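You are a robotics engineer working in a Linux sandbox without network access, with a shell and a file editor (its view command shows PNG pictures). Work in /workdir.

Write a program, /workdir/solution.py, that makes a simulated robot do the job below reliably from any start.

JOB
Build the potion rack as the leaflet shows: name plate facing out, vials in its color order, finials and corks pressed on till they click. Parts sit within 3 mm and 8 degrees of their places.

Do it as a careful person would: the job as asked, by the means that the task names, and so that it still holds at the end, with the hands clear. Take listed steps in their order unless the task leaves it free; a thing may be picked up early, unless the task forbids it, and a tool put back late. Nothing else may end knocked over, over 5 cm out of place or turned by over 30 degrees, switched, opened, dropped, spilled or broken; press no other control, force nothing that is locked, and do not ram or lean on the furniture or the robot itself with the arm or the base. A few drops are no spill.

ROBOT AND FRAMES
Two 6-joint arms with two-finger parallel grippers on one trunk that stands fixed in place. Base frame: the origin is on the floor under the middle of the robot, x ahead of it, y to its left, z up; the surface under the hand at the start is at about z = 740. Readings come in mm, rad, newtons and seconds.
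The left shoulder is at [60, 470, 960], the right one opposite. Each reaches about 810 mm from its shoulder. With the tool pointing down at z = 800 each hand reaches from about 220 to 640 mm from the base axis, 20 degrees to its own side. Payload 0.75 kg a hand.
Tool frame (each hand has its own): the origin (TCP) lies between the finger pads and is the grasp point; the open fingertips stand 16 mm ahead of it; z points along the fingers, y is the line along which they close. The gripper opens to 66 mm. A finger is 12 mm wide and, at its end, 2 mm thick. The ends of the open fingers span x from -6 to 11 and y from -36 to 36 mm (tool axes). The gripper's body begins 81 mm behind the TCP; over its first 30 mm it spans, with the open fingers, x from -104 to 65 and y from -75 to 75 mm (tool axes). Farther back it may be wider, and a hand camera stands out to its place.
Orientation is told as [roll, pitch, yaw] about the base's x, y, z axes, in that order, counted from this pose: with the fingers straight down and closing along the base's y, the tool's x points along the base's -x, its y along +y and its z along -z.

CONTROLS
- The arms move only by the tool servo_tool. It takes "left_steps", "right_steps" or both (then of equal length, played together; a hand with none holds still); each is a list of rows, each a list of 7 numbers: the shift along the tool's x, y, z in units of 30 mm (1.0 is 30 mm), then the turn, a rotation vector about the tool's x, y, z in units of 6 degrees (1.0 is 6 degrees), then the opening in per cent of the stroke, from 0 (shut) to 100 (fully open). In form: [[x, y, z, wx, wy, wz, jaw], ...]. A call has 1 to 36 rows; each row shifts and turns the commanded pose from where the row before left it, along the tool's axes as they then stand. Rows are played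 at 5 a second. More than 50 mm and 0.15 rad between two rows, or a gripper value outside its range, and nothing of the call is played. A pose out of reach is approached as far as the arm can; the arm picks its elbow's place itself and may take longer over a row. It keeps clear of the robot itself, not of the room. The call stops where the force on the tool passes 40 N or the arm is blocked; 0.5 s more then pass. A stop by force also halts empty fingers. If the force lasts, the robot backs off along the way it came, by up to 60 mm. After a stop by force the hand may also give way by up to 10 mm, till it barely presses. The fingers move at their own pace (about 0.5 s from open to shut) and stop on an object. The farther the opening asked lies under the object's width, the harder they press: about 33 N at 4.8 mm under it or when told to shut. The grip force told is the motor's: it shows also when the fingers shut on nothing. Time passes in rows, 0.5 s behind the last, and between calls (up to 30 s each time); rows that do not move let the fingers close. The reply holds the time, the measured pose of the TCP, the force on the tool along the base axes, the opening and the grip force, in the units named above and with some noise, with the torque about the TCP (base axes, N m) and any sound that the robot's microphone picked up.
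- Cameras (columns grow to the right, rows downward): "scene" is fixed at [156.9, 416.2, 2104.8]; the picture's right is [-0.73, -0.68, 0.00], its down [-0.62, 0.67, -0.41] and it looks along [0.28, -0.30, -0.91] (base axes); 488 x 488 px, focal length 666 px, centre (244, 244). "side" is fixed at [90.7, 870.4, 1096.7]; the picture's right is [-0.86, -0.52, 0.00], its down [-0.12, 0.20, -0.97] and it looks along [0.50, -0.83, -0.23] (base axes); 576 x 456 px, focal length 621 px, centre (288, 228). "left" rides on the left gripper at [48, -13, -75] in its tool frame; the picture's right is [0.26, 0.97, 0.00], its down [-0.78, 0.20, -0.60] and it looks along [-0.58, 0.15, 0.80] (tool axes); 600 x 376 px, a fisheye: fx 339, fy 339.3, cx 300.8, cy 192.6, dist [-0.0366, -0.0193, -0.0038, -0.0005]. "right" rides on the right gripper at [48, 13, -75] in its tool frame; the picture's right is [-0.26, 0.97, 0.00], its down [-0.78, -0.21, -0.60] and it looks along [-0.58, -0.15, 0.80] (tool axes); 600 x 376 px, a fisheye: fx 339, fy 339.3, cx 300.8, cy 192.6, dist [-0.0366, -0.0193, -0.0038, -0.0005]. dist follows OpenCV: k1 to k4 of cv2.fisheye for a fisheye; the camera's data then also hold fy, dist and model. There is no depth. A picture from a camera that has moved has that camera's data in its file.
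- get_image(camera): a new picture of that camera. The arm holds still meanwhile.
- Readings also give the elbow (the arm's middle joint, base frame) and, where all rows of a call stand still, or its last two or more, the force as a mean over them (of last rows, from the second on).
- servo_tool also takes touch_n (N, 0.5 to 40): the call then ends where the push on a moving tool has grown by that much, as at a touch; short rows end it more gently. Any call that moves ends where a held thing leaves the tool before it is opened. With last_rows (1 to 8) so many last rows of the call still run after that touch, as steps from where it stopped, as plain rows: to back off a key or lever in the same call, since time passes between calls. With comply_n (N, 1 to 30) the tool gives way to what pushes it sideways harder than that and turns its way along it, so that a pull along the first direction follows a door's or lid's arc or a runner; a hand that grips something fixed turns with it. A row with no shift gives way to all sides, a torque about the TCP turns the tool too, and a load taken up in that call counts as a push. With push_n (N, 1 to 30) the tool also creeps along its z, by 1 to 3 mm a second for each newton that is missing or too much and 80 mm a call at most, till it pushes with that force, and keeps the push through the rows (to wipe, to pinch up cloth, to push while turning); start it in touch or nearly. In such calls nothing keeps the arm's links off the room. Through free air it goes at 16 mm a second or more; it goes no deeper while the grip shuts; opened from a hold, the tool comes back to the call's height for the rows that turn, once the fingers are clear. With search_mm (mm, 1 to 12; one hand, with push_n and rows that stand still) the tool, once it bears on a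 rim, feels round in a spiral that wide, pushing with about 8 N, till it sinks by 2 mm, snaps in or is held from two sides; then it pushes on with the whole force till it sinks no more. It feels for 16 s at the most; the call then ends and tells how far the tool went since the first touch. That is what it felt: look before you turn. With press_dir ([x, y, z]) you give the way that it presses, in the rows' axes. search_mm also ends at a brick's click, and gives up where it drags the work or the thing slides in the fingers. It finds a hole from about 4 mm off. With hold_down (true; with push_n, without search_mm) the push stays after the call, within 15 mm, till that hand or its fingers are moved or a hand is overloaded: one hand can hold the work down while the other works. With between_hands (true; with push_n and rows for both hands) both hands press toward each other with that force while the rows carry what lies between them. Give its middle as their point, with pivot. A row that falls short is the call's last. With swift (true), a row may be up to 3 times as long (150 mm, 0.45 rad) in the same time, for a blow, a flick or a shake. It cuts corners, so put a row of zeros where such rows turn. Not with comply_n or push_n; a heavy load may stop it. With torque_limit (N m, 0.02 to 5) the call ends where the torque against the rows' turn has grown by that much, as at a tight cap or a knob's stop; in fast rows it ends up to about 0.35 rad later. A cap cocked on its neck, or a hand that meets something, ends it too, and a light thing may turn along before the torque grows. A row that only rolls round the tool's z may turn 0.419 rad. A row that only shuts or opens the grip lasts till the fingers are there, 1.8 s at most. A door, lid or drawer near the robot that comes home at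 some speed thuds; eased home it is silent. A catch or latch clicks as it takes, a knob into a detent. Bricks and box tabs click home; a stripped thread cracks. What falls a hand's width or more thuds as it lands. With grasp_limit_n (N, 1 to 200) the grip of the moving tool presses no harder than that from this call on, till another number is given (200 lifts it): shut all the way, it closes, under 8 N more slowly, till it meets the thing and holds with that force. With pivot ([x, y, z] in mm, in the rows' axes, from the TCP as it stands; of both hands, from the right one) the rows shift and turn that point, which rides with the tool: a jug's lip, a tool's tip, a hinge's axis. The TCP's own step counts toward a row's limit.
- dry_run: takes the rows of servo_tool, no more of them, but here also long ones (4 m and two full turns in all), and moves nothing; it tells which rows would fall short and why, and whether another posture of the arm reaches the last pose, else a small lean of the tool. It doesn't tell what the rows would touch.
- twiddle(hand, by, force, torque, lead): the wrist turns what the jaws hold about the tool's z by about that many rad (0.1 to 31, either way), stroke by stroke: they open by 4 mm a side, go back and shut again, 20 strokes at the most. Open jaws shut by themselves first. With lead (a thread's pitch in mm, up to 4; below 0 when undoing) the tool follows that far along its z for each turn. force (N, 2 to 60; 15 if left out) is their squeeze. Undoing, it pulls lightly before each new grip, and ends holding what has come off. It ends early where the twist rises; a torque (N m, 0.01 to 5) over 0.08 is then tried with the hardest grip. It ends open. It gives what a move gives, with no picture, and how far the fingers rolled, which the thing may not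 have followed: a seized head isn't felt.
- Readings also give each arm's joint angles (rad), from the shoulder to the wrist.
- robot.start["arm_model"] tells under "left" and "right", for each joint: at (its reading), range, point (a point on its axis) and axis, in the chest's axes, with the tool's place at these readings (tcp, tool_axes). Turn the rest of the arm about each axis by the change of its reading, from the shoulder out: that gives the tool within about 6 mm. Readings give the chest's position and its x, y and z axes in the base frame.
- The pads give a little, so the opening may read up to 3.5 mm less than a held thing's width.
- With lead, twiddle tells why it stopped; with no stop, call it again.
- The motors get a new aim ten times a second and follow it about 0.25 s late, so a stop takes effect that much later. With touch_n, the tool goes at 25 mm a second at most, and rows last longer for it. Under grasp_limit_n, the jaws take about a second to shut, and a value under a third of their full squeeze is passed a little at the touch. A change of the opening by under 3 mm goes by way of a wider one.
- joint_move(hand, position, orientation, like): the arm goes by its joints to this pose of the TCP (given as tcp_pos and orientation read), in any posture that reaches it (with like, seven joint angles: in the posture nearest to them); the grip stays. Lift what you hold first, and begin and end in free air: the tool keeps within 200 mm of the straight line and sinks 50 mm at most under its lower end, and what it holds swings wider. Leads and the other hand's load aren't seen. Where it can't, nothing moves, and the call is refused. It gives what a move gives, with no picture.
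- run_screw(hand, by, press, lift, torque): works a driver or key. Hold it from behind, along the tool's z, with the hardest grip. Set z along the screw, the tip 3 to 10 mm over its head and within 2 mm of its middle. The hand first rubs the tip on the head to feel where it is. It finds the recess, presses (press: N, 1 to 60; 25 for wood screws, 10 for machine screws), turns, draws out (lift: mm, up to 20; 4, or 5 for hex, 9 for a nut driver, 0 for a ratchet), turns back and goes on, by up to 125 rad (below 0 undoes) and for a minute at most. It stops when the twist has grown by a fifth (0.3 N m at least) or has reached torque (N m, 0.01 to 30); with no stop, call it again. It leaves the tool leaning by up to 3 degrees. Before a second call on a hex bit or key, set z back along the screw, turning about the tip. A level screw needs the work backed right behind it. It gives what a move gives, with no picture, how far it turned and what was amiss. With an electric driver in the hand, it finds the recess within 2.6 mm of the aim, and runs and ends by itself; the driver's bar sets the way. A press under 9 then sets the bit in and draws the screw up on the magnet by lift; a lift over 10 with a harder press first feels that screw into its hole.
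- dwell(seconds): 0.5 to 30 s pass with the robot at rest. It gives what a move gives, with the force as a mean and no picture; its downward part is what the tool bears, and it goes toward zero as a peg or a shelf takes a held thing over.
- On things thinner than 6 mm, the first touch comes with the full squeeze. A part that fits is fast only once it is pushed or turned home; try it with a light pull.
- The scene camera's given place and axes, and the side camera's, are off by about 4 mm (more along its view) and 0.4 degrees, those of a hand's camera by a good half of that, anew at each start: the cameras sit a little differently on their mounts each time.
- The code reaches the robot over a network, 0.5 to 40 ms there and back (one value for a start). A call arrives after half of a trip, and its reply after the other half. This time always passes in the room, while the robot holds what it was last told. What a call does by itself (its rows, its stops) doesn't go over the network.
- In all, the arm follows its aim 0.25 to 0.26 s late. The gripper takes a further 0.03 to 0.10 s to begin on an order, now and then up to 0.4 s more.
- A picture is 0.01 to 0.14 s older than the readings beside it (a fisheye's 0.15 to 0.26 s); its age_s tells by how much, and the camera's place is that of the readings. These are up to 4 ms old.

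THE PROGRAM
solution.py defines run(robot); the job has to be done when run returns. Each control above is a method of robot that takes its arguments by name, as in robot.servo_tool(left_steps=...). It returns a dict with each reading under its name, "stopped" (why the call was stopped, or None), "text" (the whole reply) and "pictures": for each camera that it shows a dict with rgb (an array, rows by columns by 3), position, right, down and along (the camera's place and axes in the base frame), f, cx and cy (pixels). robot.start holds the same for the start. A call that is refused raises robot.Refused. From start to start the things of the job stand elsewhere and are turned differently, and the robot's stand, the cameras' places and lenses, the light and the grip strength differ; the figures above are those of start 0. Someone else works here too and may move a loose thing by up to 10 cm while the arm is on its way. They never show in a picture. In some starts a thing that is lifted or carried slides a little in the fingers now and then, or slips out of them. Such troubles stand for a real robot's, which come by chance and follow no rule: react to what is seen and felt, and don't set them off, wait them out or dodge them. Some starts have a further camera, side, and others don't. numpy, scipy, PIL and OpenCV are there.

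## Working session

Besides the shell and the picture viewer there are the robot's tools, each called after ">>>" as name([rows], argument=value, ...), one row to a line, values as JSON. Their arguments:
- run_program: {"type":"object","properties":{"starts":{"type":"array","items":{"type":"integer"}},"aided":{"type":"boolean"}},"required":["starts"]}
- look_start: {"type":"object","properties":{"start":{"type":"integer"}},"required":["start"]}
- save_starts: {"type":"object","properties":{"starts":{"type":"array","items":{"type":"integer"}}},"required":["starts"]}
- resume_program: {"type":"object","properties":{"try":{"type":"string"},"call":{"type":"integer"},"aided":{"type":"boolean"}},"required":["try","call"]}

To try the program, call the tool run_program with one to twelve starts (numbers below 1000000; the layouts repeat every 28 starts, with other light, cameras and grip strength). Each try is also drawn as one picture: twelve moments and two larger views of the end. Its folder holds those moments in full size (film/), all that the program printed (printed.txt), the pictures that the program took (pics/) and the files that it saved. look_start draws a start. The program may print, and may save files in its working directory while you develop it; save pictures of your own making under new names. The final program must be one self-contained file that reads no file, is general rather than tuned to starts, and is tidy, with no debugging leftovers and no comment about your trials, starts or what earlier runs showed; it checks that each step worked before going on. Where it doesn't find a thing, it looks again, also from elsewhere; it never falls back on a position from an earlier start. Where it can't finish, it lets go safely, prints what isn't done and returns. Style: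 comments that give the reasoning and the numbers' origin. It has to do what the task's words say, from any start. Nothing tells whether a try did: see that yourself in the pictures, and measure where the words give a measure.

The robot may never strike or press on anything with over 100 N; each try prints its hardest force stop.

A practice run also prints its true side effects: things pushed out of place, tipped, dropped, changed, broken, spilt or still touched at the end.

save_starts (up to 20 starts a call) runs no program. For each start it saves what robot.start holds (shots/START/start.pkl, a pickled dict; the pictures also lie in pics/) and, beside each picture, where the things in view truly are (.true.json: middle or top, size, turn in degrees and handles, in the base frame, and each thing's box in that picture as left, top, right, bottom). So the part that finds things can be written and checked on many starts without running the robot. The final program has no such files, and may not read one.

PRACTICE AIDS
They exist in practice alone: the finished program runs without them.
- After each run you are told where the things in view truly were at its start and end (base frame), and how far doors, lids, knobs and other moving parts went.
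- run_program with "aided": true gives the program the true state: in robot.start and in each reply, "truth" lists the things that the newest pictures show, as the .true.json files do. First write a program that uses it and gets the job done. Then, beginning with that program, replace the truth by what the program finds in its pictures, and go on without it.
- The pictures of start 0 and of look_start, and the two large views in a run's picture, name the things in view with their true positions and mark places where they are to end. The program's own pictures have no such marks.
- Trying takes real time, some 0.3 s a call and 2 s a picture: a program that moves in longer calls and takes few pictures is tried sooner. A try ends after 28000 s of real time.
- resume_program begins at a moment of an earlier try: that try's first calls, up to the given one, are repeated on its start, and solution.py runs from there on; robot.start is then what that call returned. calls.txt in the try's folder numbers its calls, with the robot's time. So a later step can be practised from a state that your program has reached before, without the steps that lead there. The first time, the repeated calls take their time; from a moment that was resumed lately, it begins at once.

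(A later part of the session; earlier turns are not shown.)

```bash
cd /workdir && cat src/00_head.py src/10_shapes.py src/20_kit.py
```

```text
"""Build the potion rack: name plate, posts, rail, finials, vials, corks.

All lengths are mm and all angles rad, unless a name or a comment says degrees.
"World" is the frame of the work board: its origin lies under the middle of the rack base's
row of holes, x points away from the robot, y to its left, and z is the height over the floor.
"""
import collections
import contextlib
import copy
import functools
import itertools
import re

import cv2
import numpy as np
from scipy.spatial.transform import Rotation

DEG = np.pi / 180
UP = np.array([0.0, 0.0, 1.0])


# ---------------------------------------------------------------------------------------------
# Poses, as 4 x 4 matrices
# ---------------------------------------------------------------------------------------------

def norm(v):
    return np.linalg.norm(v, axis=-1)


def unit(v):
    v = np.asarray(v, float)
    return v / (norm(v)[..., None] + 1e-12)


def angle_between(a, b):
    return float(np.arccos(np.clip(unit(a) @ unit(b), -1, 1)))


def wrap(a):
    return (a + np.pi) % (2 * np.pi) - np.pi


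def rot_about(axis, a):
    """The rotation about a coordinate axis; like the next few, it takes arrays of angles or poses too."""
    i, j, R = (axis + 1) % 3, (axis + 2) % 3, np.zeros((*np.shape(a), 3, 3))
    R[..., axis, axis], R[..., i, i], R[..., j, j], R[..., j, i], R[..., i, j] = 1, np.cos(a), np.cos(a), np.sin(a), -np.sin(a)
    return R


rot_x, rot_y, rot_z = (functools.partial(rot_about, axis) for axis in range(3))


def rot(vector):
    return cv2.Rodrigues(np.array(vector, float))[0]


def rot_vector(R):
    return Rotation.from_matrix(R).as_rotvec()


def pose(position=(0, 0, 0), R=np.eye(3)):
    T = np.zeros((*np.broadcast_shapes(np.shape(position)[:-1], R.shape[:-2]), 4, 4))
    T[..., :3, :3], T[..., :3, 3], T[..., 3, 3] = R, position, 1
    return T


def turned(R):
    return pose(R=R)


def inverse(T):
    return pose(-T[:3, :3].T @ T[:3, 3], T[:3, :3].T)


def apply(T, points):
    moved = np.asarray(points, float) @ T[..., :3, :3].swapaxes(-1, -2)
    return moved + (T[:3, 3] if T.ndim == 2 else T[..., None, :3, 3])


def shifted(T, by):
    return pose(T[..., :3, 3] + by, T[..., :3, :3])


def motion(step, pivot):
    """The rigid motion that turns by step[3:] about the pivot and then shifts by step[:3]."""
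    R = rot(step[3:])
    return pose(pivot + step[:3] - R @ pivot, R)


def difference(A, B):
    """Shift and rotation vector that take pose B to pose A."""
    return np.r_[A[:3, 3] - B[:3, 3], rot_vector(A[:3, :3] @ B[:3, :3].T)]


def turn_onto(a, b):
    """The smallest rotation that takes direction a to direction b."""
    axis = np.cross(a, b)
    return rot(unit(axis if norm(axis) > 1e-9 else np.cross(a, (0.3, 0.9, 0.1))) * angle_between(a, b))


def spread(shift, turn):
    """Covariance of a pose from its standard deviations along and about x, y, z."""
    return np.diag(np.r_[np.broadcast_to(shift, 3), np.broadcast_to(turn, 3)] ** 2 + 1e-10)


# ---------------------------------------------------------------------------------------------
# Shapes. Each can be hit by rays, list its edges and tell a point's distance, in its own frame.
# ---------------------------------------------------------------------------------------------

def tint(rgb):
    """Red and blue against green, and brightness, as logarithms; the 25 calms the grain of dark pixels."""
    rgb = np.asarray(rgb, np.float32) + 25
    return np.log(np.stack([rgb[..., 0] / rgb[..., 1], rgb[..., 2] / rgb[..., 1], rgb.mean(-1)], -1))


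class Material:
    """`lit` is its RGB lit from above, `usual` its median RGB over all sides. `spreads` are the
    standard deviations of its tint: along its hue, across its hue, and in brightness."""

    def __init__(self, lit, usual, spreads):
        self.lit, self.mean, self.spreads = np.array(lit, float), tint(usual), np.float32(spreads)
        a, b = unit(self.mean[:2])
        self.axes = np.float32([[a, -b, 0], [b, a, 0], [0, 0, 1]])

    def likelihood(self, tints):
        """Student's densities, whose long tails allow for shadows and glints.
        Haze and grain of a few levels of RGB blur the hue the more, the darker the pixel."""
        variances = self.spreads ** 2 + np.exp(-2 * tints[..., 2:]) * np.float32([4, 1.2, 0]) ** 2
        z = ((tints - self.mean) @ self.axes) ** 2 / variances
        return 1 / (np.sqrt(variances.prod(-1)) * (1 + (z[..., 0] + z[..., 1]) / 6) ** 4 * (1 + z[..., 2] / 3) ** 2)


class Block:
    """A box, or a wedge where `top` gives other x and y spans for its upper face.

    holes are (x, y, radius, depth) and slots (x span, y span), both in the upper face.
    pitch is the distance between edge samples, or None where the edges are not to be matched.
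    """

    def __init__(self, x, y, z, material, top=None, holes=(), slots=(), pitch=4.0):
        self.material, self.holes, self.slots, self.z = material, holes, slots, z
        rings = [np.array([(a[i], b[j], h) for i, j in ((0, 0), (1, 0), (1, 1), (0, 1))], float)
                 for (a, b), h in zip(((x, y), top or (x, y)), z)]
        self.corners = np.vstack(rings)
        low, high = rings
        sides = unit(np.cross(np.roll(low, -1, 0) - low, high - low))
        self.normals = np.vstack([sides, -UP, UP])
        self.levels = np.r_[(sides * low).sum(1), -z[0], z[1]]
        lines = [(low[i], high[i]) for i in range(4)]
        for sx, sy in slots:
            rings.append(np.array([(sx[i], sy[j], z[1]) for i, j in ((0, 0), (1, 0), (1, 1), (0, 1))], float))
        lines += [(ring[i - 1], ring[i]) for ring in rings for i in range(4)]
        curves = [line_samples(a, b, pitch) for a, b in lines if pitch]
        curves += [circle_samples((hx, hy, z[1]), r, 20 if r > 10 else 14) for hx, hy, r, _ in holes]
        self.samples = np.vstack(curves) if curves else np.zeros((0, 6))

    def edges(self, eye):
        return self.samples

    def hit(self, eye, rays, up):
        slope = rays @ self.normals.T
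        t = (self.levels - self.normals @ eye) / np.where(abs(slope) < 1e-9, 1e-9, slope)
        entry = np.where(slope < 0, t, -np.inf)
        face, near = entry.argmax(1), entry.max(1)
        found = (near > 0) & (near < np.where(slope > 0, t, np.inf).min(1))
        light = shade(self.normals @ up)[face]
        at = eye[:2] + np.where(found, near, 0)[:, None] * rays[:, :2]
        drift = rays[:, :2] / np.maximum(-rays[:, 2:], 1e-3)
        for x, y, radius, depth in self.holes:
            inside = (face == 5) & (norm(at - (x, y)) < radius)
            floor = inside & (norm(at + depth * drift - (x, y)) < radius)
            light = np.where(floor, 0.85 if depth < 4 else 0.5, np.where(inside, 0.4, light))
            if depth >= self.z[1] - self.z[0]:
                found &= ~floor
        for x, y in self.slots:
            inside = (face == 5) & (at[:, 0] > x[0]) & (at[:, 0] < x[1]) & (at[:, 1] > y[0]) & (at[:, 1] < y[1])
            light = np.where(inside, 0.3, light)
        return np.where(found, near, np.inf), light[:, None] * self.material.lit

    def distance(self, points):
        out = points @ self.normals.T - self.levels
        gap = norm(np.maximum(out, 0)) + np.minimum(out.max(-1), 0)
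        for x, y, radius, depth in self.holes:
            floor = self.z[1] - depth if depth < self.z[1] - self.z[0] else -np.inf
            gap = np.maximum(gap, np.minimum(radius - norm(points[..., :2] - (x, y)), points[..., 2] - floor))
        return gap

    def shell(self, pitch):
        """Points all over the surface."""
        c = self.corners[[0, 4, 3, 7, 1, 5, 2, 6]].reshape(2, 2, 2, 3)
        steps = [np.linspace(0, 1, int(norm(np.diff(c, axis=k)).mean() / pitch) + 2) for k in range(3)]
        mix = np.array([w for w in itertools.product(*steps) if {0, 1} & set(w)])
        return np.einsum('ni,nj,nk,ijkd->nd', *(np.c_[1 - w, w] for w in mix.T), c)


class Lathe:
    """A turned solid about z, from its profile of (z, radius) pairs, bottom to top."""

    def __init__(self, profile, material):
        self.material = material
        self.profile = np.array([(profile[0][0], 0), *profile, (profile[-1][0], 0)], float)
        z, r = self.profile.T
        self.corners = np.array(list(itertools.product((-r.max(), r.max()), (-r.max(), r.max()), (z[0], z[-1]))))
        self.rims = np.vstack([circle_samples((0, 0, h), radius, int(8 + 2 * radius))
                               for h, radius in profile if radius > 1])
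        self.z0, self.r0, self.dz, self.dr = z[:-1], r[:-1], np.diff(z), np.diff(r)

    def edges(self, eye):
        """The rims, and on each cone the two lines along which the line of sight grazes it."""
        curves = [self.rims]
        for z, r, dz, dr in zip(self.z0, self.r0, self.dz, self.dr):
            graze = (r + dr / dz * (eye[2] - z)) / (norm(eye[:2]) + 1e-9) if dz > 0 else 1
            if abs(graze) < 1:
                for a in np.arctan2(eye[1], eye[0]) + np.arccos(graze) * np.array([-1, 1]):
                    out = np.array([np.cos(a), np.sin(a), 0])
                    curves.append(line_samples(out * r + UP * z, out * (r + dr) + UP * (z + dz), 1.5))
        return np.vstack(curves)

    def hit(self, eye, rays, up):
        # Each piece of the profile is taken as a cone: ray and cone meet at the roots of a quadratic.
        dz = np.maximum(self.dz, 1e-3)
        k = self.dr / dz
        radius, growth = self.r0 + k * (eye[2] - self.z0), rays[:, 2:] * k
        a = (rays[:, :2] ** 2).sum(1)[:, None] - growth ** 2
        b = (rays[:, :2] @ eye[:2])[:, None] - radius * growth
        square = b * b - a * (eye[:2] @ eye[:2] - radius ** 2)
        t = (-b - np.sqrt(np.maximum(square, 0))) / np.where(abs(a) < 1e-12, 1e-12, a)
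        along = (eye[2] + t * rays[:, 2:] - self.z0) / dz
        t = np.where((square > 0) & (t > 0) & (along >= 0) & (along <= 1), t, np.inf)
        piece, near = t.argmin(1), t.min(1)
        outward = unit(eye[:2] + np.minimum(near, 1e4)[:, None] * rays[:, :2])
        normals = unit(np.c_[outward, -k[piece]])
        return near, shade(normals @ up)[:, None] * self.material.lit

    def distance(self, points):
        z, r = points[..., 2:] - self.z0, norm(points[..., :2])[..., None] - self.r0
        along = np.clip((z * self.dz + r * self.dr) / (self.dz ** 2 + self.dr ** 2 + 1e-9), 0, 1)
        gap = np.hypot(z - along * self.dz, r - along * self.dr).min(-1)
        inside = norm(points[..., :2]) < np.interp(points[..., 2], *self.profile.T, left=0, right=0)
        return np.where(inside, -gap, gap)

    def shell(self, pitch):
        z, r = self.profile[1:-1].T
        return np.vstack([circle_samples((0, 0, h), np.interp(h, z, r), 10)[:, :3]
                          for h in np.linspace(z[0], z[-1], int(np.ptp(z) / pitch) + 2)])


def shade(upness):
    """The light comes from above: upright faces show a good half of a level face's brightness."""
    return np.clip(0.58 + 0.42 * upness, 0.4, 1)


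def line_samples(a, b, pitch):
    """Points along a line, each with its direction."""
    n = max(1, int(norm(b - a) / pitch))
    return np.c_[a + np.outer((np.arange(n) + 0.5) / n, b - a), np.tile(unit(b - a), (n, 1))]


def circle_samples(centre, radius, n):
    a = np.arange(n) * 2 * np.pi / n
    return np.c_[centre + radius * np.c_[np.cos(a), np.sin(a), 0 * a], -np.sin(a), np.cos(a), 0 * a]


class Thing:
    """Shapes at a pose T. `looks` is what the cameras see of it, where that differs (glass)."""

    def __init__(self, kind, shapes, T=np.eye(4), looks=None):
        self.kind, self.shapes, self.T = kind, shapes, T
        self.looks = shapes if looks is None else looks
        self.material = self.looks[0].material
        self.corners = np.vstack([s.corners for s in shapes])
        self.middle = (self.corners.min(0) + self.corners.max(0)) / 2
        self.radius = norm(self.corners - self.middle).max()

    @property
    def centre(self):
        return apply(self.T, self.middle)

    @property
    def axis(self):
        return self.T[:3, 2]

    def at(self, T):
        other = copy.copy(self)
        other.T = T
        return other

    def distance(self, points):
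        local = apply(inverse(self.T), points)
        return np.min([s.distance(local) for s in self.shapes], 0)


def gaps(points, things, far=25.0):
    """How far each point is from the nearest of the things, or `far` if it is farther."""
    flat = points.reshape(-1, 3)
    found, low, high = np.full(len(flat), float(far)), flat.min(0), flat.max(0)
    for thing in things:
        corners = apply(thing.T, thing.corners)
        a, b = corners.min(0) - far, corners.max(0) + far
        if (a < high).all() and (b > low).all():
            near = np.nonzero(flat[:, 2] < b[2])[0]
            for k in (1, 0):
                near = near[(flat[near, k] > a[k]) & (flat[near, k] < b[k])]
            found[near] = np.minimum(found[near], thing.distance(flat[near]))
    return found.reshape(points.shape[:-1])


def trace(things, eye, rays):
    """For each ray: how far it gets, the colour that it meets and the index of that thing."""
    depth, which = np.full(len(rays), np.inf), np.full(len(rays), -1)
    colour = np.tile(CLUTTER.lit, (len(rays), 1))
    for index, thing in enumerate(things):
        towards = thing.centre - eye
        near = np.nonzero(norm(towards - (rays @ towards)[:, None] * rays) < thing.radius)[0]
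        for shape in thing.looks if len(near) else ():
            t, c = shape.hit(apply(inverse(thing.T), eye), rays[near] @ thing.T[:3, :3], thing.T[2, :3])
            first = t < depth[near]
            depth[near[first]], colour[near[first]], which[near[first]] = t[first], c[first], index
    return depth, colour, which


# ---------------------------------------------------------------------------------------------
# The kit and the work place. Sizes and colours are measured from pictures of them.
# ---------------------------------------------------------------------------------------------

MAT = Material((190, 203, 205), (185, 198, 200), (0.012, 0.011, 0.2))
TABLE = Material((195, 172, 128), (185, 163, 121), (0.026, 0.012, 0.2))
PINE = Material((208, 177, 129), (175, 147, 104), (0.035, 0.018, 0.3))
WALNUT = Material((150, 114, 82), (120, 91, 65), (0.045, 0.018, 0.3))
DARK_WOOD = Material((130, 95, 66), (81, 59, 40), (0.06, 0.02, 0.22))
CORK = Material((190, 152, 98), (145, 113, 71), (0.028, 0.014, 0.3))
BRASS = Material((190, 135, 25), (138, 98, 21), (0.18, 0.045, 0.2))
BLACK = Material((45, 45, 45), (36, 34, 31), (0.06, 0.04, 0.3))
INK = Material((85, 75, 60), (55, 48, 38), (0.06, 0.04, 0.3))
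PAPER = Material((235, 235, 228), (215, 215, 207), (0.04, 0.02, 0.2))
CLUTTER = Material((130, 110, 80), (120, 103, 76), (0.2, 0.12, 0.5))        # whatever else there is
POTIONS = dict(red=Material((200, 55, 50), (128, 58, 52), (0.2, 0.08, 0.2)),
               yellow=Material((215, 185, 40), (160, 133, 44), (0.24, 0.045, 0.22)),
               green=Material((55, 155, 70), (60, 108, 59), (0.19, 0.1, 0.18)),
               blue=Material((50, 98, 195), (58, 81, 124), (0.19, 0.07, 0.22)),
               purple=Material((130, 68, 175), (93, 63, 111), (0.2, 0.06, 0.2)))

TABLE_Z, MAT_Z, BASE_Z = 740.0, 751.0, 769.0
TABLE_EDGE = -204.0
SEAT_Y = 43.0 * np.array([2, 1, 0, -1, -2])     # the leaflet's order, red to purple, runs left to right
POST_Y = np.array([122.0, -122.0])
SLOT_X = -40.0


def bar(x, y, top, material, **cuts):
    return Thing('bar', [Block(x, y, (MAT_Z, top), material, **cuts)])


def basket(side):
    """A cloth basket beside the board, with round corners; the cloth is heaped over its rim."""
    def span(near, far):
        return sorted((side * near, side * far))
    body = [Block((63, 307), span(388, 651), (TABLE_Z, 786), CLUTTER),
            Block((92, 278), span(359, 651), (TABLE_Z, 786), CLUTTER),
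            Block((90, 280), span(390, 620), (786, 820), CLUTTER, top=((130, 240), span(440, 570)))]
    corner = Lathe([(TABLE_Z, 29), (786, 29)], CLUTTER)
    return [Thing('basket', body)] + [Thing('basket', [corner], pose((x, side * 388, 0))) for x in (92, 278)]


TABLE_TOP = Thing('table', [Block((TABLE_EDGE, 600), (-650, 650), (705, TABLE_Z), TABLE, pitch=None)])
BOARD = Thing('board', [Block((-153, 163), (-329, 329), (TABLE_Z, MAT_Z - 1), PINE, pitch=None)])
WORK_MAT = Thing('board', [Block((-150.3, 160.6), (-326.1, 326.1), (MAT_Z - 1, MAT_Z), MAT)])
HOLDERS = [bar((90.3, 150.3), (105.2, 114.8), 761, PINE), bar((90.3, 150.3), (-64.8, -55.2), 761, PINE),
           bar((78.3, 102.2), (-255, -155), 759, PINE),
           bar((-135, 145), (-305.3, -275.3), 758.7, PINE, holes=[(5 + 60 * i, -290.3, 7.7, 4) for i in range(-2, 3)]),
           bar((-140, 150), (268, 312), 767, PINE, holes=[(5 + 60 * i, 290, 14, 13) for i in range(-2, 3)]),
           bar((-85, 25), (195, 225), 764, PINE, holes=[(x, 210, 5.6, 10) for x in (5, -65)])]
FIXTURES = [TABLE_TOP, BOARD, WORK_MAT, *HOLDERS]
BASKETS = basket(1) + basket(-1)
# An A3 card that leans back by 30 degrees behind the board; the pose is where the search begins.
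LEAFLET = Thing('leaflet', [Block((0, 2), (-210, 210), (0, 297), PAPER, pitch=6.0)],
                pose((220, 0, TABLE_Z + 1), rot_y(30 * DEG)))

BASE = bar((-53, 35), (-140, 140), BASE_Z, WALNUT, slots=[((SLOT_X - 2.9, SLOT_X + 2.9), (-40.5, 40.5))],
           holes=[(0, y, 13.7, 3) for y in SEAT_Y] + [(0, y, 5.2, 12) for y in POST_Y])
RAIL = Thing('rail', [Block((-22, 22), (-140, 140), (0, 8), WALNUT,
                            holes=[(0, y, 13.7, 8) for y in SEAT_Y] + [(0, y, 5.2, 8) for y in POST_Y])],
             pose((120, 25, 761)))
PLAQUE = Block((-2.5, 2.5), (-40, 40), (0, 34), BRASS)
LABEL = Block((-2.7, -2.4), (-36, 36), (11, 31), INK, pitch=3.0)        # the name, on the face that looks out
PLATE = Thing('plate', [PLAQUE], pose((90, -205, 754)), looks=[PLAQUE, LABEL])
POST = Thing('post', [Lathe([(0, 3.5), (1.5, 4.6), (11, 4.6), (11, 9.8), (17.5, 9.8), (19, 7.6), (25, 9), (31.5, 9.6),
                             (35.5, 8.9), (39, 7.2), (40.5, 9.8), (48, 9.8), (48, 4.6), (64.5, 4.6), (66, 3.4)],
                            DARK_WOOD)])
FINIAL = Thing('finial', [Lathe([(0, 11), (13.5, 12), (21, 10), (27, 6.3), (30.2, 2.6), (31, 0.5)], BRASS)])
STOPPER = Thing('cork', [Lathe([(0, 4.8), (3, 6.3), (10, 6.5), (10, 10.4), (23, 10.5), (24, 9.6)], CORK)])
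VIALS = {name: Thing(name, [Lathe([(0, 13), (72, 13), (77, 9.7), (88, 10.3)], MAT)],
                     looks=[Lathe([(2.5, 10.6), (66, 10.6)], potion)])
         for name, potion in POTIONS.items()}
ROUND_PARTS = [*VIALS.values(), *[FINIAL] * 2, *[POST] * 2, *[STOPPER] * 5]
ROUND = {part.kind: part for part in ROUND_PARTS}


def fingers(opening):
    """The two fingers in the tool's frame: wedges from the knuckles to 16 mm ahead of the TCP."""
    def across(side, inner, outer):
        return sorted((side * (opening / 2 + inner), side * (opening / 2 + outer)))
    shapes = []
    for side in (-1, 1):
        shapes.append(Block((-24.3, 20.3), across(side, 6, 29.3), (-45, 16), BLACK,
                            top=((-1.8, 8.1), across(side, 0, 2.3)), pitch=1.0))
        shapes.append(Block((-29, 31), across(side, 4, 28), (-80, -41), BLACK, pitch=None))
    return Thing('fingers', shapes)


# The rest of the hand: its body, the camera (on one side or the other) and the block across from it.
HAND_BODY = [Block(x, y, z, BLACK, pitch=None) for x, y, z in (((-36, 28), (-75, 75), (-150, -81)),
                                                             ((28, 67), (-26, 26), (-112, -71)),
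                                                             ((-104, -36), (-23, 23), (-152, -104)),
                                                             ((-38, 38), (-38, 38), (-230, -150)))]


LIMB = Thing('limb', [Lathe([(0, 42), (300, 42)], BLACK)])
# The trunk and the stand that bears the shoulders, in the base frame: dry_run refuses a hand in there.
TRUNK = Thing('trunk', [Block((-200, 100), (-350, 350), (0, 1300), BLACK, pitch=None),
                        Block((-200, 176), (-600, 600), (0, 826), BLACK, pitch=None)])


@functools.cache
def hand(opening):
    return Thing('hand', [*fingers(opening).shapes, *HAND_BODY])


def ground(places, things):
    """The height of the board and the bars on it at these places (x, y), down to the floors of their holes."""
    height = np.full(places.shape[:-1], TABLE_Z)
    for thing in (t for t in things if t.kind in ('board', 'bar')):
        block, at = thing.shapes[0], (places[..., :2] - thing.T[:2, 3]) @ thing.T[:2, :2]
        height = np.where(((at > block.corners[0, :2]) & (at < block.corners[2, :2])).all(-1), block.z[1], height)
        for x, y, radius, depth in block.holes:
            height = height - depth * (norm(at - (x, y)) < radius)
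    return height
```

```bash
cd /workdir && cat src/30_vision.py src/35_find.py
```

```text
# ---------------------------------------------------------------------------------------------
# Pictures, and fitting known shapes to their edges
# ---------------------------------------------------------------------------------------------

def interpolate(image, pixels):
    flat = pixels.reshape(len(pixels), -1, 2).astype(np.float32)
    return cv2.remap(image, flat, None, cv2.INTER_LINEAR, borderMode=cv2.BORDER_REPLICATE).reshape(
        *pixels.shape[:-1], -1)


class View:
    """A picture with its lens; T is the camera's pose (x right, y down, z along the view)."""

    def __init__(self, picture):
        self.rgb = picture['rgb'].astype(np.float32)
        u, _, vt = np.linalg.svd(np.array([picture['right'], picture['down'], picture['along']], float).T)
        self.T = pose(picture['position'], u @ vt)
        self.focal = np.array([picture['f'], picture.get('fy', picture['f'])])
        self.middle = np.array([picture['cx'], picture['cy']]) - 0.5     # to array indices
        self.size = np.array(self.rgb.shape[1::-1])
        self.angles = np.linspace(0, 1.35, 2000)                         # off the axis, past any corner
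        self.radii = np.tan(self.angles)
        if picture.get('model') == 'fisheye':
            self.radii = self.angles * np.polyval([*picture['dist'][::-1], 1], self.angles ** 2)
        self.own = []       # the hand's own fingers and load, which hide things

    @property
    def eye(self):
        return self.T[:3, 3]

    def colours(self):
        return Colours(self)

    def moved(self, M):
        other = copy.copy(self)
        other.T, other.own = M @ self.T, [t.at(M @ t.T) for t in self.own]
        return other

    def project(self, points):
        c = apply(inverse(self.T), points)
        r = norm(c[..., :2]) + 1e-9
        scale = np.interp(np.arctan2(r, c[..., 2]), self.angles, self.radii) / r
        return c[..., :2] * scale[..., None] * self.focal + self.middle

    def rays(self, pixels):
        m = (pixels - self.middle) / self.focal
        r = norm(m) + 1e-9
        a = np.interp(r, self.radii, self.angles)
        return np.concatenate([m * (np.sin(a) / r)[..., None], np.cos(a)[..., None]], -1) @ self.T[:3, :3].T

    def inside(self, pixels, border=3):
        """Within the picture, whose corners are black from 340 px off its middle."""
        return ((pixels > border) & (pixels < self.size - 1 - border)).all(-1) & (norm(pixels - self.middle) < 335)

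    def sample(self, pixels):
        return interpolate(self.rgb, pixels)

    def balance(self, things):
        """Undo the exposure and the colour cast, by the mat, or by the table if no mat is in view."""
        pixels = np.mgrid[4:self.size[0]:8, 4:self.size[1]:8].reshape(2, -1).T.astype(float)
        expected, seen = trace([*things, *self.own], self.eye, self.rays(pixels))[1], self.sample(pixels)
        warmth = np.log((seen[:, 0] + 1) / (seen[:, 2] + 1))
        for colour, plausible in ((MAT.lit, warmth < 0.25), (TABLE.lit, warmth > 0.3)):
            shown = (norm(expected - colour) < 1) & plausible & (seen[:, 1] > 80)
            if shown.sum() > 25:
                self.rgb = self.rgb * (colour / np.median(seen[shown], 0)).astype(np.float32)
                return


def probe(view, movers, scenery, pivot, reach):
    """Look across each visible edge of the movers for the change of colour that belongs there.

    Returns for each edge point: how it moves (px) with the movers' shift and turn, and how well
    the picture fits (about 1 for a full edge) at every half pixel up to `reach` to both sides.
    """
    samples = []
    for thing in movers:
        for shape in thing.looks:
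            s = shape.edges(apply(inverse(thing.T), view.eye))
            samples.append(np.c_[apply(thing.T, s[:, :3]), s[:, 3:] @ thing.T[:3, :3].T])
    samples = np.vstack(samples)
    samples = samples[view.inside(view.project(samples[:, :3]))]
    things = [*movers, *scenery, *view.own]
    sight = samples[:, :3] - view.eye
    samples = samples[trace(things, view.eye, unit(sight))[0] > norm(sight) - 2]
    points, pixels = samples[:, :3], view.project(samples[:, :3])
    # Samples that crowd into the same two pixels would count the same evidence again.
    first = np.unique(np.rint(pixels / 2) @ (1, 1000), return_index=True)[1]
    points, pixels = points[first], pixels[first]
    along = unit(view.project(points + 0.1 * samples[first, 3:]) - pixels)
    across = np.c_[-along[:, 1], along[:, 0]]
    sides = pixels + np.array([-2.2, -0.3, 0.3, 2.2])[:, None, None] * across
    _, colours, which = trace(things, view.eye, view.rays(sides.reshape(-1, 2)))
    colours, which = colours.reshape(4, -1, 3), which.reshape(4, -1)
    step = colours[2] - colours[1]
    # Keep edges that are strong, the more so if only the shading makes them, and that stand alone:
    # the lens blurs two within 2 px into one.
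    keep = norm(step) > np.where(which[1] == which[2], 48, 25)
    keep &= np.maximum(norm(colours[0] - colours[1]), norm(colours[2] - colours[3])) < 0.4 * norm(step)
    points, pixels, along, across, step = (a[keep] for a in (points, pixels, along, across, step))
    offsets = np.arange(-reach - 1, reach + 1.1, 0.5)
    if not keep.any():
        return np.zeros((0, 6)), np.zeros((0, len(offsets) - 4)), np.zeros(0), pixels
    path = pixels[:, None] + offsets[:, None] * across[:, None]
    seen = sum(view.sample(path + side * along[:, None]) for side in (-1.2, 0, 1.2)) / 3
    change = seen[:, 4:] - seen[:, :-4]
    match = np.einsum('ijk,ik->ij', change, unit(step))
    match *= np.clip((match / (norm(change) + 2) - 0.4) * 5, 0, 1) * view.inside(path[:, 2:-2], 1)
    # The blur leaves about half of a step within 2 px; shadows dim both sides alike.
    light = np.clip(seen.mean((1, 2)) / colours[1:3, keep].mean((0, 2)), 0.4, 1)
    match /= (0.5 * np.minimum(norm(step), 110) * light)[:, None]
    gradient = np.stack([((view.project(points + 0.05 * e) - pixels) * across).sum(1) / 0.05 for e in np.eye(3)], 1)
    # Edges show 0.18 px inside their darker side.
    bias = -0.18 * np.sign(step.sum(1))
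    return np.c_[gradient, np.cross(points - pivot, gradient)], match, bias, pixels


class Fit:
    """The motion of the movers that best explains the edges in the views.

    cov is how far they may be off, as shift and turn about the pivot. Afterwards M is the motion,
    share the part of the edge points that were found, and info what the edges tell of the pose.
    """

    def __init__(self, views, movers, scenery, pivot, cov):
        self.views, self.movers, self.scenery, self.pivot = views, movers, scenery, np.asarray(pivot, float)
        self.cov, self.prior = cov, np.linalg.inv(cov)
        self.step, self.info, self.share, self.count = np.zeros(6), np.zeros((6, 6)), 0.0, 0
        slopes = self.look(1)[0]
        if len(slopes) < 6:
            return
        doubt = np.percentile(norm(slopes @ np.linalg.cholesky(cov)), 80)
        reach = 2.5 * doubt
        while reach > 4:
            self.search(int(min(reach, 70)) + 2, reach / (2.5 * doubt))
            reach = min(reach, 70) / 3
        for window in (2.0, 1.2, 1.0):
            self.refine(window)

    @property
    def M(self):
        return motion(self.step, self.pivot)

    @property
    def moved(self):
        return [t.at(self.M @ t.T) for t in self.movers]

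    def look(self, reach):
        found = [probe(v, self.moved, self.scenery, self.pivot + self.step[:3], reach) for v in self.views]
        return [np.concatenate(column) for column in zip(*found)]

    def search(self, reach, scale):
        """A random search that narrows round its best poses, on ever less blurred matches."""
        slopes, match = self.look(reach)[:2]
        if len(slopes) < 6:
            return
        rng = np.random.default_rng(0)
        some = rng.permutation(len(slopes))[:350]
        slopes, match = slopes[some].astype(np.float32), np.minimum(match[some], 0.7).astype(np.float32)
        root = np.linalg.cholesky(self.cov).T * scale
        trials = np.vstack([np.zeros(6), rng.standard_normal((int(60 * reach), 6)) @ root])
        for blur in np.maximum(reach / np.array([5, 8, 13, 20]), 1):
            soft = cv2.GaussianBlur(cv2.dilate(match, np.ones((1, int(blur) | 1), np.uint8)), (0, 1), blur)
            soft[:, [0, -1]] = 0
            index = np.clip(2 * (trials.astype(np.float32) @ slopes.T + reach) + 0.5, 0, soft.shape[1] - 1)
            total = trials + self.step
            score = (soft[np.arange(len(soft)), index.astype(int)].sum(1)
                     - 0.002 * len(soft) * ((total @ self.prior) * total).sum(1))
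            best = trials[np.argsort(-score)[:30]]
            noise = rng.standard_normal((600, 30)) @ (best - best.mean(0)) / 9 + rng.standard_normal((600, 6)) @ root / 20
            trials = np.vstack([best, best[rng.integers(0, 30, 600)] + noise])
        self.step = self.step + trials[0]

    def refine(self, window):
        """Least squares on the nearest strong edge of each point, with strays weighted down."""
        slopes, match, bias, self.pixels = self.look(5)
        if len(slopes) < 6:
            self.share = self.count = 0
            return
        offsets = np.arange(-4.5, 4.6, 0.5)
        left, mid, right = match[:, :-2], match[:, 1:-1], match[:, 2:]
        peaks = np.where((mid >= left) & (mid > right) & (mid > 0.15), np.minimum(mid, 1), 0)
        i, j = np.arange(len(mid)), (peaks * np.exp(-0.5 * (offsets / (1.5 * window)) ** 2)).argmax(1)
        bend = np.minimum(left[i, j] - 2 * mid[i, j] + right[i, j], -1e-6)
        gap = offsets[j] + np.clip(0.25 * (left[i, j] - right[i, j]) / bend, -0.5, 0.5) - bias
        change = np.zeros(6)
        for _ in range(6):
            # Neighbouring points err alike, so each counts as if it were good to 1 px only.
            weight = np.minimum(2 * peaks[i, j], 1) / (1 + ((gap - slopes @ change) / window) ** 2) ** 2
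            self.info = slopes.T @ (weight[:, None] * slopes)
            change = np.linalg.solve(self.info + self.prior, slopes.T @ (weight * gap) - self.prior @ self.step)
        self.step = self.step + change
        self.found = (peaks[i, j] > 0) & (abs(gap - slopes @ change) < 1.2)
        self.count, self.share = int(self.found.sum()), float(self.found.mean())


def careful_fit(views, guesses, scenery, pivot, margin):
    """The fit of a part from the first guess (pose and cov), unless a later, bolder one finds clearly
    more edges: those more easily catch on wrong ones."""
    fits = [Fit(views, [part], scenery, pivot, cov) for part, cov in guesses]
    return functools.reduce(lambda best, fit: fit if fit.count > margin * best.count + 4 else best, fits)


def find_board(picture):
    """The robot's base frame in the world, from a fixed camera; None if the board isn't seen.

    Seen from straight above, the blue-grey mat with its wooden bars is a pattern that the warm
    table has nowhere else. That is matched at every turn, and then the edges are fitted.
    """
    view, cell = View(picture), 5.0

    def plan(x, y):
        return np.stack([*np.meshgrid(np.arange(*x, cell), np.arange(*y, cell), indexing='ij')], -1)

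    places = plan((100, 1000), (-700, 700))
    seen = view.sample(view.project(np.dstack([places, np.full(places.shape[:2], MAT_Z)])))
    cold = np.log((seen[..., 2] + 5) / (seen[..., 0] + 5))
    cold = np.where(seen.mean(-1) > 60, cold, -0.35)         # the dark arms tell nothing
    patch, matches = plan((-250, 251), (-400, 401)), []
    for yaw in np.arange(-30, 31, 3) * DEG:
        points = np.c_[patch.reshape(-1, 2), np.full(patch[..., 0].size, MAT_Z - 0.5)] @ rot_z(yaw)
        mat = WORK_MAT.distance(points) < 0
        for thing in (BASE, RAIL, *HOLDERS):
            low, high = apply(thing.T, thing.shapes[0].corners[[0, 2]])[:, :2]
            mat &= ~((points[:, :2] > low) & (points[:, :2] < high)).all(1)
        score = cv2.matchTemplate(cold.astype(np.float32), mat.reshape(patch.shape[:2]).astype(np.float32),
                                  cv2.TM_CCOEFF_NORMED)
        i, j = np.unravel_index(score.argmax(), score.shape)
        matches.append((score[i, j], yaw, *(places[i, j] - patch[0, 0])))
    _, yaw, x, y = max(matches)
    base = inverse(pose((x, y, 0), rot_z(yaw)))
    view = view.moved(base)
    view.balance([*FIXTURES, BASE])
    fit = Fit([view], [*FIXTURES, BASE], [RAIL], (0, 0, MAT_Z), spread((12, 12, 0), (0, 0, 2 * DEG)))
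    return inverse(fit.M) @ base if fit.share > 0.3 else None


# ---------------------------------------------------------------------------------------------
# Finding loose parts by their colours
# ---------------------------------------------------------------------------------------------

class Colours:
    """A view at half its resolution, to weigh where it shows a material that nothing known explains."""

    def __init__(self, view):
        self.tints = tint(cv2.resize(view.rgb, None, fx=0.5, fy=0.5, interpolation=cv2.INTER_AREA))
        self.rays = view.rays(np.indices(self.tints.shape[:2])[::-1].reshape(2, -1).T * 2 + 0.5).astype(np.float32)
        self.eye, self.own, self.known = view.eye, view.own, {}

    def likelihood(self, material):
        if material not in self.known:
            self.known[material] = material.likelihood(self.tints)
        return self.known[material]

    def drawn(self, thing):
        """The pixels that show a thing, how far it is there, and whether dark (a shaded side, a hole)."""
        if thing not in self.known:
            depth, colour, _ = trace([thing], self.eye, self.rays)
            pixels = np.nonzero(np.isfinite(depth))[0]
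            dark = (colour[pixels].sum(1) < 260) & isinstance(thing.looks[0], Block)
            self.known[thing] = pixels, depth[pixels].astype(np.float32), dark
        return self.known[thing]

    def evidence(self, material, things):
        """Per pixel: +1 for the material to -1 against it, and the distance to the known things."""
        materials = [CLUTTER, *(thing.material for thing in (*things, *self.own))]
        layers = np.zeros((3, len(self.rays)), np.float32) + np.float32([[5000], [0], [0]])
        for index, (pixels, depth, dark) in enumerate(map(self.drawn, (*things, *self.own)), 1):
            front = depth < layers[0, pixels]
            layers[:, pixels[front]] = depth[front], dark[front], np.full(front.sum(), index)
        depth, dark, which = layers.reshape(3, *self.tints.shape[:2])
        which = which.astype(int)
        shown = {m: np.array([n is m for n in materials], np.float32)[which] for m in materials}
        shown[DARK_WOOD] = np.maximum(shown.get(DARK_WOOD, 0), dark)
        known = sum(cv2.dilate(where, np.ones((3, 3))) * self.likelihood(m) for m, where in shown.items())
        other = sum(0.15 * self.likelihood(m) for m in (CLUTTER, *POTIONS.values()) if m is not material)
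        own = self.likelihood(material)
        own, known, other = np.array([own, known, other]) / (own + known + other)
        # At a thing's border the colours mix; such pixels speak neither for it nor against it.
        value = own - known - other * (1 - cv2.dilate(own, np.ones((3, 3))))
        # The leaflet has the kit's own colours printed on it.
        return np.dstack([np.minimum(value, 1 - 0.8 * shown.get(PAPER, 0)), cv2.erode(depth, np.ones((2, 2)))])


@functools.cache
def outlines(shape, count=60):
    """For each 6 degrees between a lathe's axis and the eye: points that evenly cover its outline,
    with the eye towards +x, and that outline's area."""
    middle, size = shape.corners.mean(0), norm(np.ptp(shape.corners, axis=0))
    scatter = (np.outer(np.arange(4000), (0.754878, 0.569840)) % 1 - 0.5) * size
    points, areas = [], []
    for R in map(rot_y, np.arange(0, 181, 6) * DEG):
        eye = middle + 2000 * R[:, 2]
        rays = unit(middle + scatter @ R[:, :2].T - eye)
        depth = shape.hit(eye, rays, UP)[0]
        hits = np.nonzero(np.isfinite(depth))[0]
        points.append(eye + rays[hits[:count]] * depth[hits[:count], None])
        areas.append(size ** 2 * len(hits) / len(rays))
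    return np.array(points), np.array(areas)


def resting_height(part, centres, axes, middle, things):
    """The height of a round part's point `middle` when the part is let down onto the fixtures."""
    z, r = part.shapes[0].profile[1:-1].T
    rims = centres[..., None, :] + (z - middle[2])[:, None] * axes[..., None, :]
    return centres[..., 2] + (ground(rims, things) + r * norm(axes[..., None, :2]) - rims[..., 2]).max(-1)


class Hunt:
    """Looks for one kind of part in some views, in front of the known things."""

    def __init__(self, part, views, things):
        self.part, self.things = part, things
        self.views = [(view, view.colours.evidence(part.material, things)) for view in views]
        self.look = part.looks[0]
        self.middle = self.look.corners.mean(0)

    @staticmethod
    def weigh(view, evidence, points):
        """The evidence at these points, and its weight: none where hidden, less from afar."""
        pixels, distance = view.project(points), norm(points - view.eye)
        value, depth = np.moveaxis(interpolate(evidence, (pixels - 0.5) / 2), -1, 0)
        return value, (view.inside(pixels) & (depth > distance - 8)) * np.minimum((250 / distance) ** 2, 1.5)

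    def nearest_views(self, point, count=3):
        return [view for view, _ in sorted(self.views, key=lambda view: -self.weigh(*view, point[None])[1])[:count]]

    def support(self, centres, axes, views=None):
        """For each pose: the area (mm^2) that speaks for it less that against it, and the sum of both."""
        points, areas = outlines(self.look)
        total = np.zeros((2, len(centres)))
        for view, evidence in views or self.views:
            sight = unit(view.eye - centres)
            index = np.arccos(np.clip((sight * axes).sum(1), -1, 1)) / (6 * DEG)
            side = unit(np.cross(axes, sight) + 1e-9)
            frames = np.stack([np.cross(side, axes), side, axes], 1)
            value, weight = self.weigh(view, evidence,
                                       centres[:, None] + (points[np.rint(index).astype(int)] - self.middle) @ frames)
            total += np.interp(index, np.arange(len(areas)), areas) * (np.array([value, abs(value)]) * weight).mean(2)
        return total

    def agreement(self, thing):
        """From +1, where all that is seen of the thing has its colour, to -1; and how many views' worth is seen."""
        gain, seen = self.support(apply(thing.T, [self.middle]), thing.axis[None])[:, 0]
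        return gain / (seen + 1e-9), seen / outlines(self.look)[1].mean()

    def seeds(self, count, around=None, within=np.inf):
        """The most promising places, on the ground or (for tall parts) a little over it."""
        places = np.stack(np.meshgrid(np.arange(TABLE_EDGE, 300, 4), np.arange(-520, 521, 4), indexing='ij'), -1)
        floor = ground(places, self.things)
        scores, layers = [], [np.dstack([places, floor + h]) for h in {12, max(12, self.middle[2])}]
        for points in layers:
            value, weight = np.moveaxis([self.weigh(*view, points) for view in self.views], 1, 0)
            scores.append(cv2.GaussianBlur((value * weight).sum(0) / (weight.sum(0) + 0.4), (0, 0), 1))
        score, points = np.max(scores, 0), np.choose(np.argmax(scores, 0)[..., None], layers)
        score[norm(places - (0 if around is None else around[:2])) > within] = -1
        peaks = (score == cv2.dilate(score, np.ones((7, 7)))) & (score > 0)
        points = points[peaks][np.argsort(-score[peaks])]
        return points[np.min([thing.distance(points) for thing in self.things], 0) > 2][:count]

    def pose_near(self, seed):
        """The best pose near a place, with its score: chains of random steps climb from several guesses.
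        The first chain stays upright and the second on its head."""
        rng, length = np.random.default_rng(0), np.ptp(self.look.corners[:, 2])
        views = sorted(self.views, key=lambda view: -self.weigh(*view, seed + 15 * np.eye(3))[1].sum())[:6]

        def score(centres, axes):
            """Lifts the poses out of the ground. One that floats counts for less: it has to lie on some part."""
            rest = resting_height(self.part, centres, axes, self.middle, self.things)
            centres[..., 2] = np.maximum(centres[..., 2], rest - 0.5)
            gain, seen = self.support(centres.reshape(-1, 3), axes.reshape(-1, 3), views).reshape(2, *rest.shape)
            # A slanting pose bends to the picture's flaws, so it has to be clearly better than a standing one.
            return gain - seen * (0.04 * np.clip(centres[..., 2] - rest - 1, 0, 6) + 0.06 * (axes[..., 2] < 1))

        axes = unit(rng.standard_normal((400, 3)) * (1, 1, 0.6))
        centres = seed + axes * rng.uniform(-0.4, 0.4, (400, 1)) * length + rng.normal(0, 2.5, (400, 3))
        centres[::2, 2] = TABLE_Z
        best = np.argsort(-score(centres, axes))[:5]
        centres, axes = np.vstack([seed, seed, centres[best]]), np.vstack([UP, -UP, axes[best]])
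        for turn, size in enumerate(np.geomspace(4, 0.4, 12)):
            noise = rng.standard_normal((2, len(axes), 24, 3)) * size * np.linspace(0, 1.3, 24)[:, None]
            trials, leans = centres[:, None] + noise[0], unit(axes[:, None] + noise[1] * 2.5 / length)
            trials[:2, :, 2], leans[:2] = TABLE_Z, np.array([[UP], [-UP]])
            scores = score(trials, leans)
            pick = np.arange(len(axes)), scores.argmax(1)
            centres, axes, scores = trials[pick], leans[pick], scores[pick]
            if turn == 4:       # the worst free chain goes on from the best one, end for end
                worst, top = 2 + scores[2:].argmin(), 2 + scores[2:].argmax()
                centres[worst], axes[worst] = centres[top], -axes[top]
        scores[1] += 0.05 * abs(scores[1]) if self.part.kind == 'cork' else -np.inf
        k = scores.argmax()
        R = turn_onto(UP, axes[k])
        thing = self.part.at(pose(centres[k] + 0.5 * (k < 2) * UP - R @ self.middle, R))
        return scores[k], self.neck_up(thing) if thing.kind in POTIONS and k > 1 else thing

    def neck_up(self, vial):
        """The potion looks the same from both ends. The clear neck is the end that is higher,
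        that isn't inside something else, and that shows greener than what lies beside it."""
        other = vial.at(vial.T @ pose(2 * self.middle, rot_y(np.pi)))
        votes = []
        for thing in (vial, other):
            neck, sums = apply(thing.T, np.outer(np.linspace(72, 86, 8), UP)), np.zeros(2)
            for view, evidence in self.views:
                side = unit(np.cross(thing.axis, view.eye - neck[0]))
                points = neck[:, None] + np.outer((-19, -16, -7, -3, 3, 7, 16, 19), side)
                warmth = tint(view.sample(view.project(points)))[..., 0]
                weight = self.weigh(view, evidence, points)[1].min() * norm(np.cross(thing.axis, unit(view.eye - neck[0])))
                beside = [np.median(warmth[:, :2]), np.median(warmth[:, 6:])]
                if abs(beside[0] - beside[1]) < 0.04:
                    sums += weight * np.array([np.clip(np.mean(beside) - np.median(warmth[:, 2:6]), -0.05, 0.08), 1])
            room = min(t.distance(neck).min() for t in self.things)
            votes.append(sums[0] / (sums[1] + 0.5) / 0.02 + 6 * thing.axis[2] + 0.4 * min(room - 5, 0))
        return (vial, other)[np.argmax(votes)]


def sharpened(thing, views, things):
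    """The thing with its pose fitted to the edges in the views; one that stands stays standing."""
    stands = abs(thing.axis[2]) > 0.9999
    fit = Fit(views, [thing], things, thing.centre,
              spread((1.5, 1.5, 0), 0) if stands else spread(1.2, 1.5 / thing.radius))
    return fit.moved[0] if fit.share > 0.4 else thing


def find_parts(wanted, views, things, around=None, within=np.inf):
    """As many of the wanted round parts as the views clearly show, besides the known things."""
    found = []
    for part, count in collections.Counter(wanted).items():
        hunt = Hunt(part, views, [*things, *found])
        guesses = sorted(map(hunt.pose_near, hunt.seeds(count + 2, around, within)), key=lambda guess: -guess[0])
        for _, thing in guesses:
            # What is taken explains its pixels, so that they can't count for a second guess.
            agreement, seen = hunt.agreement(thing)
            apart = all(t.distance(thing.centre) > 3 for t in hunt.things)
            if count and apart and agreement > 0.2 and seen > 0.5:
                found.append(sharpened(thing, hunt.nearest_views(thing.centre), hunt.things))
                hunt, count = Hunt(part, views, [*things, *found]), count - 1
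    return found


def level_guess(hunt, seeds):
    """The level pose near one of the seeds in which the plate or the rail covers most of its colour."""
    part, rng = hunt.part, np.random.default_rng(0)
    shell = part.shapes[0].shell(7)
    # Points a little inside it, off the holes and the label.
    points = part.middle + (shell - part.middle) * np.maximum(1 - 1.5 / (part.corners.max(0) - part.middle), 0)
    labels = [shape.distance(points) < 1 for shape in part.looks[1:]]
    points = points[(part.shapes[0].distance(points) < 0) & ~np.any(labels, 0)]
    points, best = points[::len(points) // 150 + 1], np.c_[seeds[:, :2], np.zeros(len(seeds))]
    for size in np.geomspace(1, 0.02, 14):
        steps = size * rng.standard_normal((500, 3)) * (part.radius / 2, part.radius / 2, 1.5)
        trials = np.vstack([best, best[rng.integers(0, len(best), 500)] + steps])
        poses = pose(trials * (1, 1, 0), rot_z(wrap(2 * trials[:, 2]) / 2))
        poses[:, 2, 3] = ground(apply(poses, shell[::3]), hunt.things).max(1)
        score = sum(np.prod(hunt.weigh(*view, apply(poses, points)), 0).mean(1) for view in hunt.views)
        best = trials[np.argsort(-score)[:20]]
    return poses[score.argmax()]


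def find_block(part, views, things, around=None, within=np.inf):
    """The plate or the rail, if it is seen where it last was or resting the right way up elsewhere."""
    hunt, guesses = Hunt(part, views, things), [part.T]
    seeds = hunt.seeds(6, around, within)
    if len(seeds):      # only the edges tell the plate's face with the label from its back
        T = level_guess(hunt, seeds)
        guesses += [T @ turned(rot_z(a * np.pi)) for a in range(len(part.looks))]
    covs = [spread(size, size * DEG) for size in (0.7, 3)]
    fits = [careful_fit(hunt.nearest_views(thing.centre), [(thing, cov) for cov in covs], things, thing.centre, 1.2)
            for thing in map(part.at, guesses)]
    fit = max(fits, key=lambda fit: fit.count * fit.share * (2 if fit is fits[0] else 1))       # things mostly stay
    return fit.moved[0] if fit.share > 0.5 and fit.count > 30 else None


def find_leaflet(views):
    """The leaflet's pose: its margin is white, and the table just in front of it and beside it is not."""
    rim = np.array([(0, y, 3) for y in range(-200, 201, 20)]
                   + [(0, y, z) for y in (-206, 206) for z in range(10, 200, 15)], float)
    beyond = np.where(rim[:, 2:] > 5, rim * (1, 219 / 206, 1), rim - (8, 0, 4))
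    rng, best = np.random.default_rng(0), np.zeros((1, 3))
    maps = [(view, view.colours.evidence(PAPER, [*FIXTURES, BASE, *BASKETS])) for view in views]
    for size in np.geomspace(1, 0.03, 9):
        trials = best[rng.integers(0, len(best), 500)] + size * rng.standard_normal((500, 3)) * (30, 50, 8 * DEG)
        poses = [motion(np.r_[x, y, 0, 0, 0, yaw], LEAFLET.T[:3, 3]) @ LEAFLET.T for x, y, yaw in trials]
        score = 0
        for sign, points in ((1, rim), (-1, beyond)):
            points = np.array([apply(T, points) for T in poses])
            for view in maps:
                value, weight = Hunt.weigh(*view, points)
                score += sign * (value * (weight > 0)).sum(1)
        best = trials[np.argsort(-score)[:15]]
    return LEAFLET.at(poses[score.argmax()])
```

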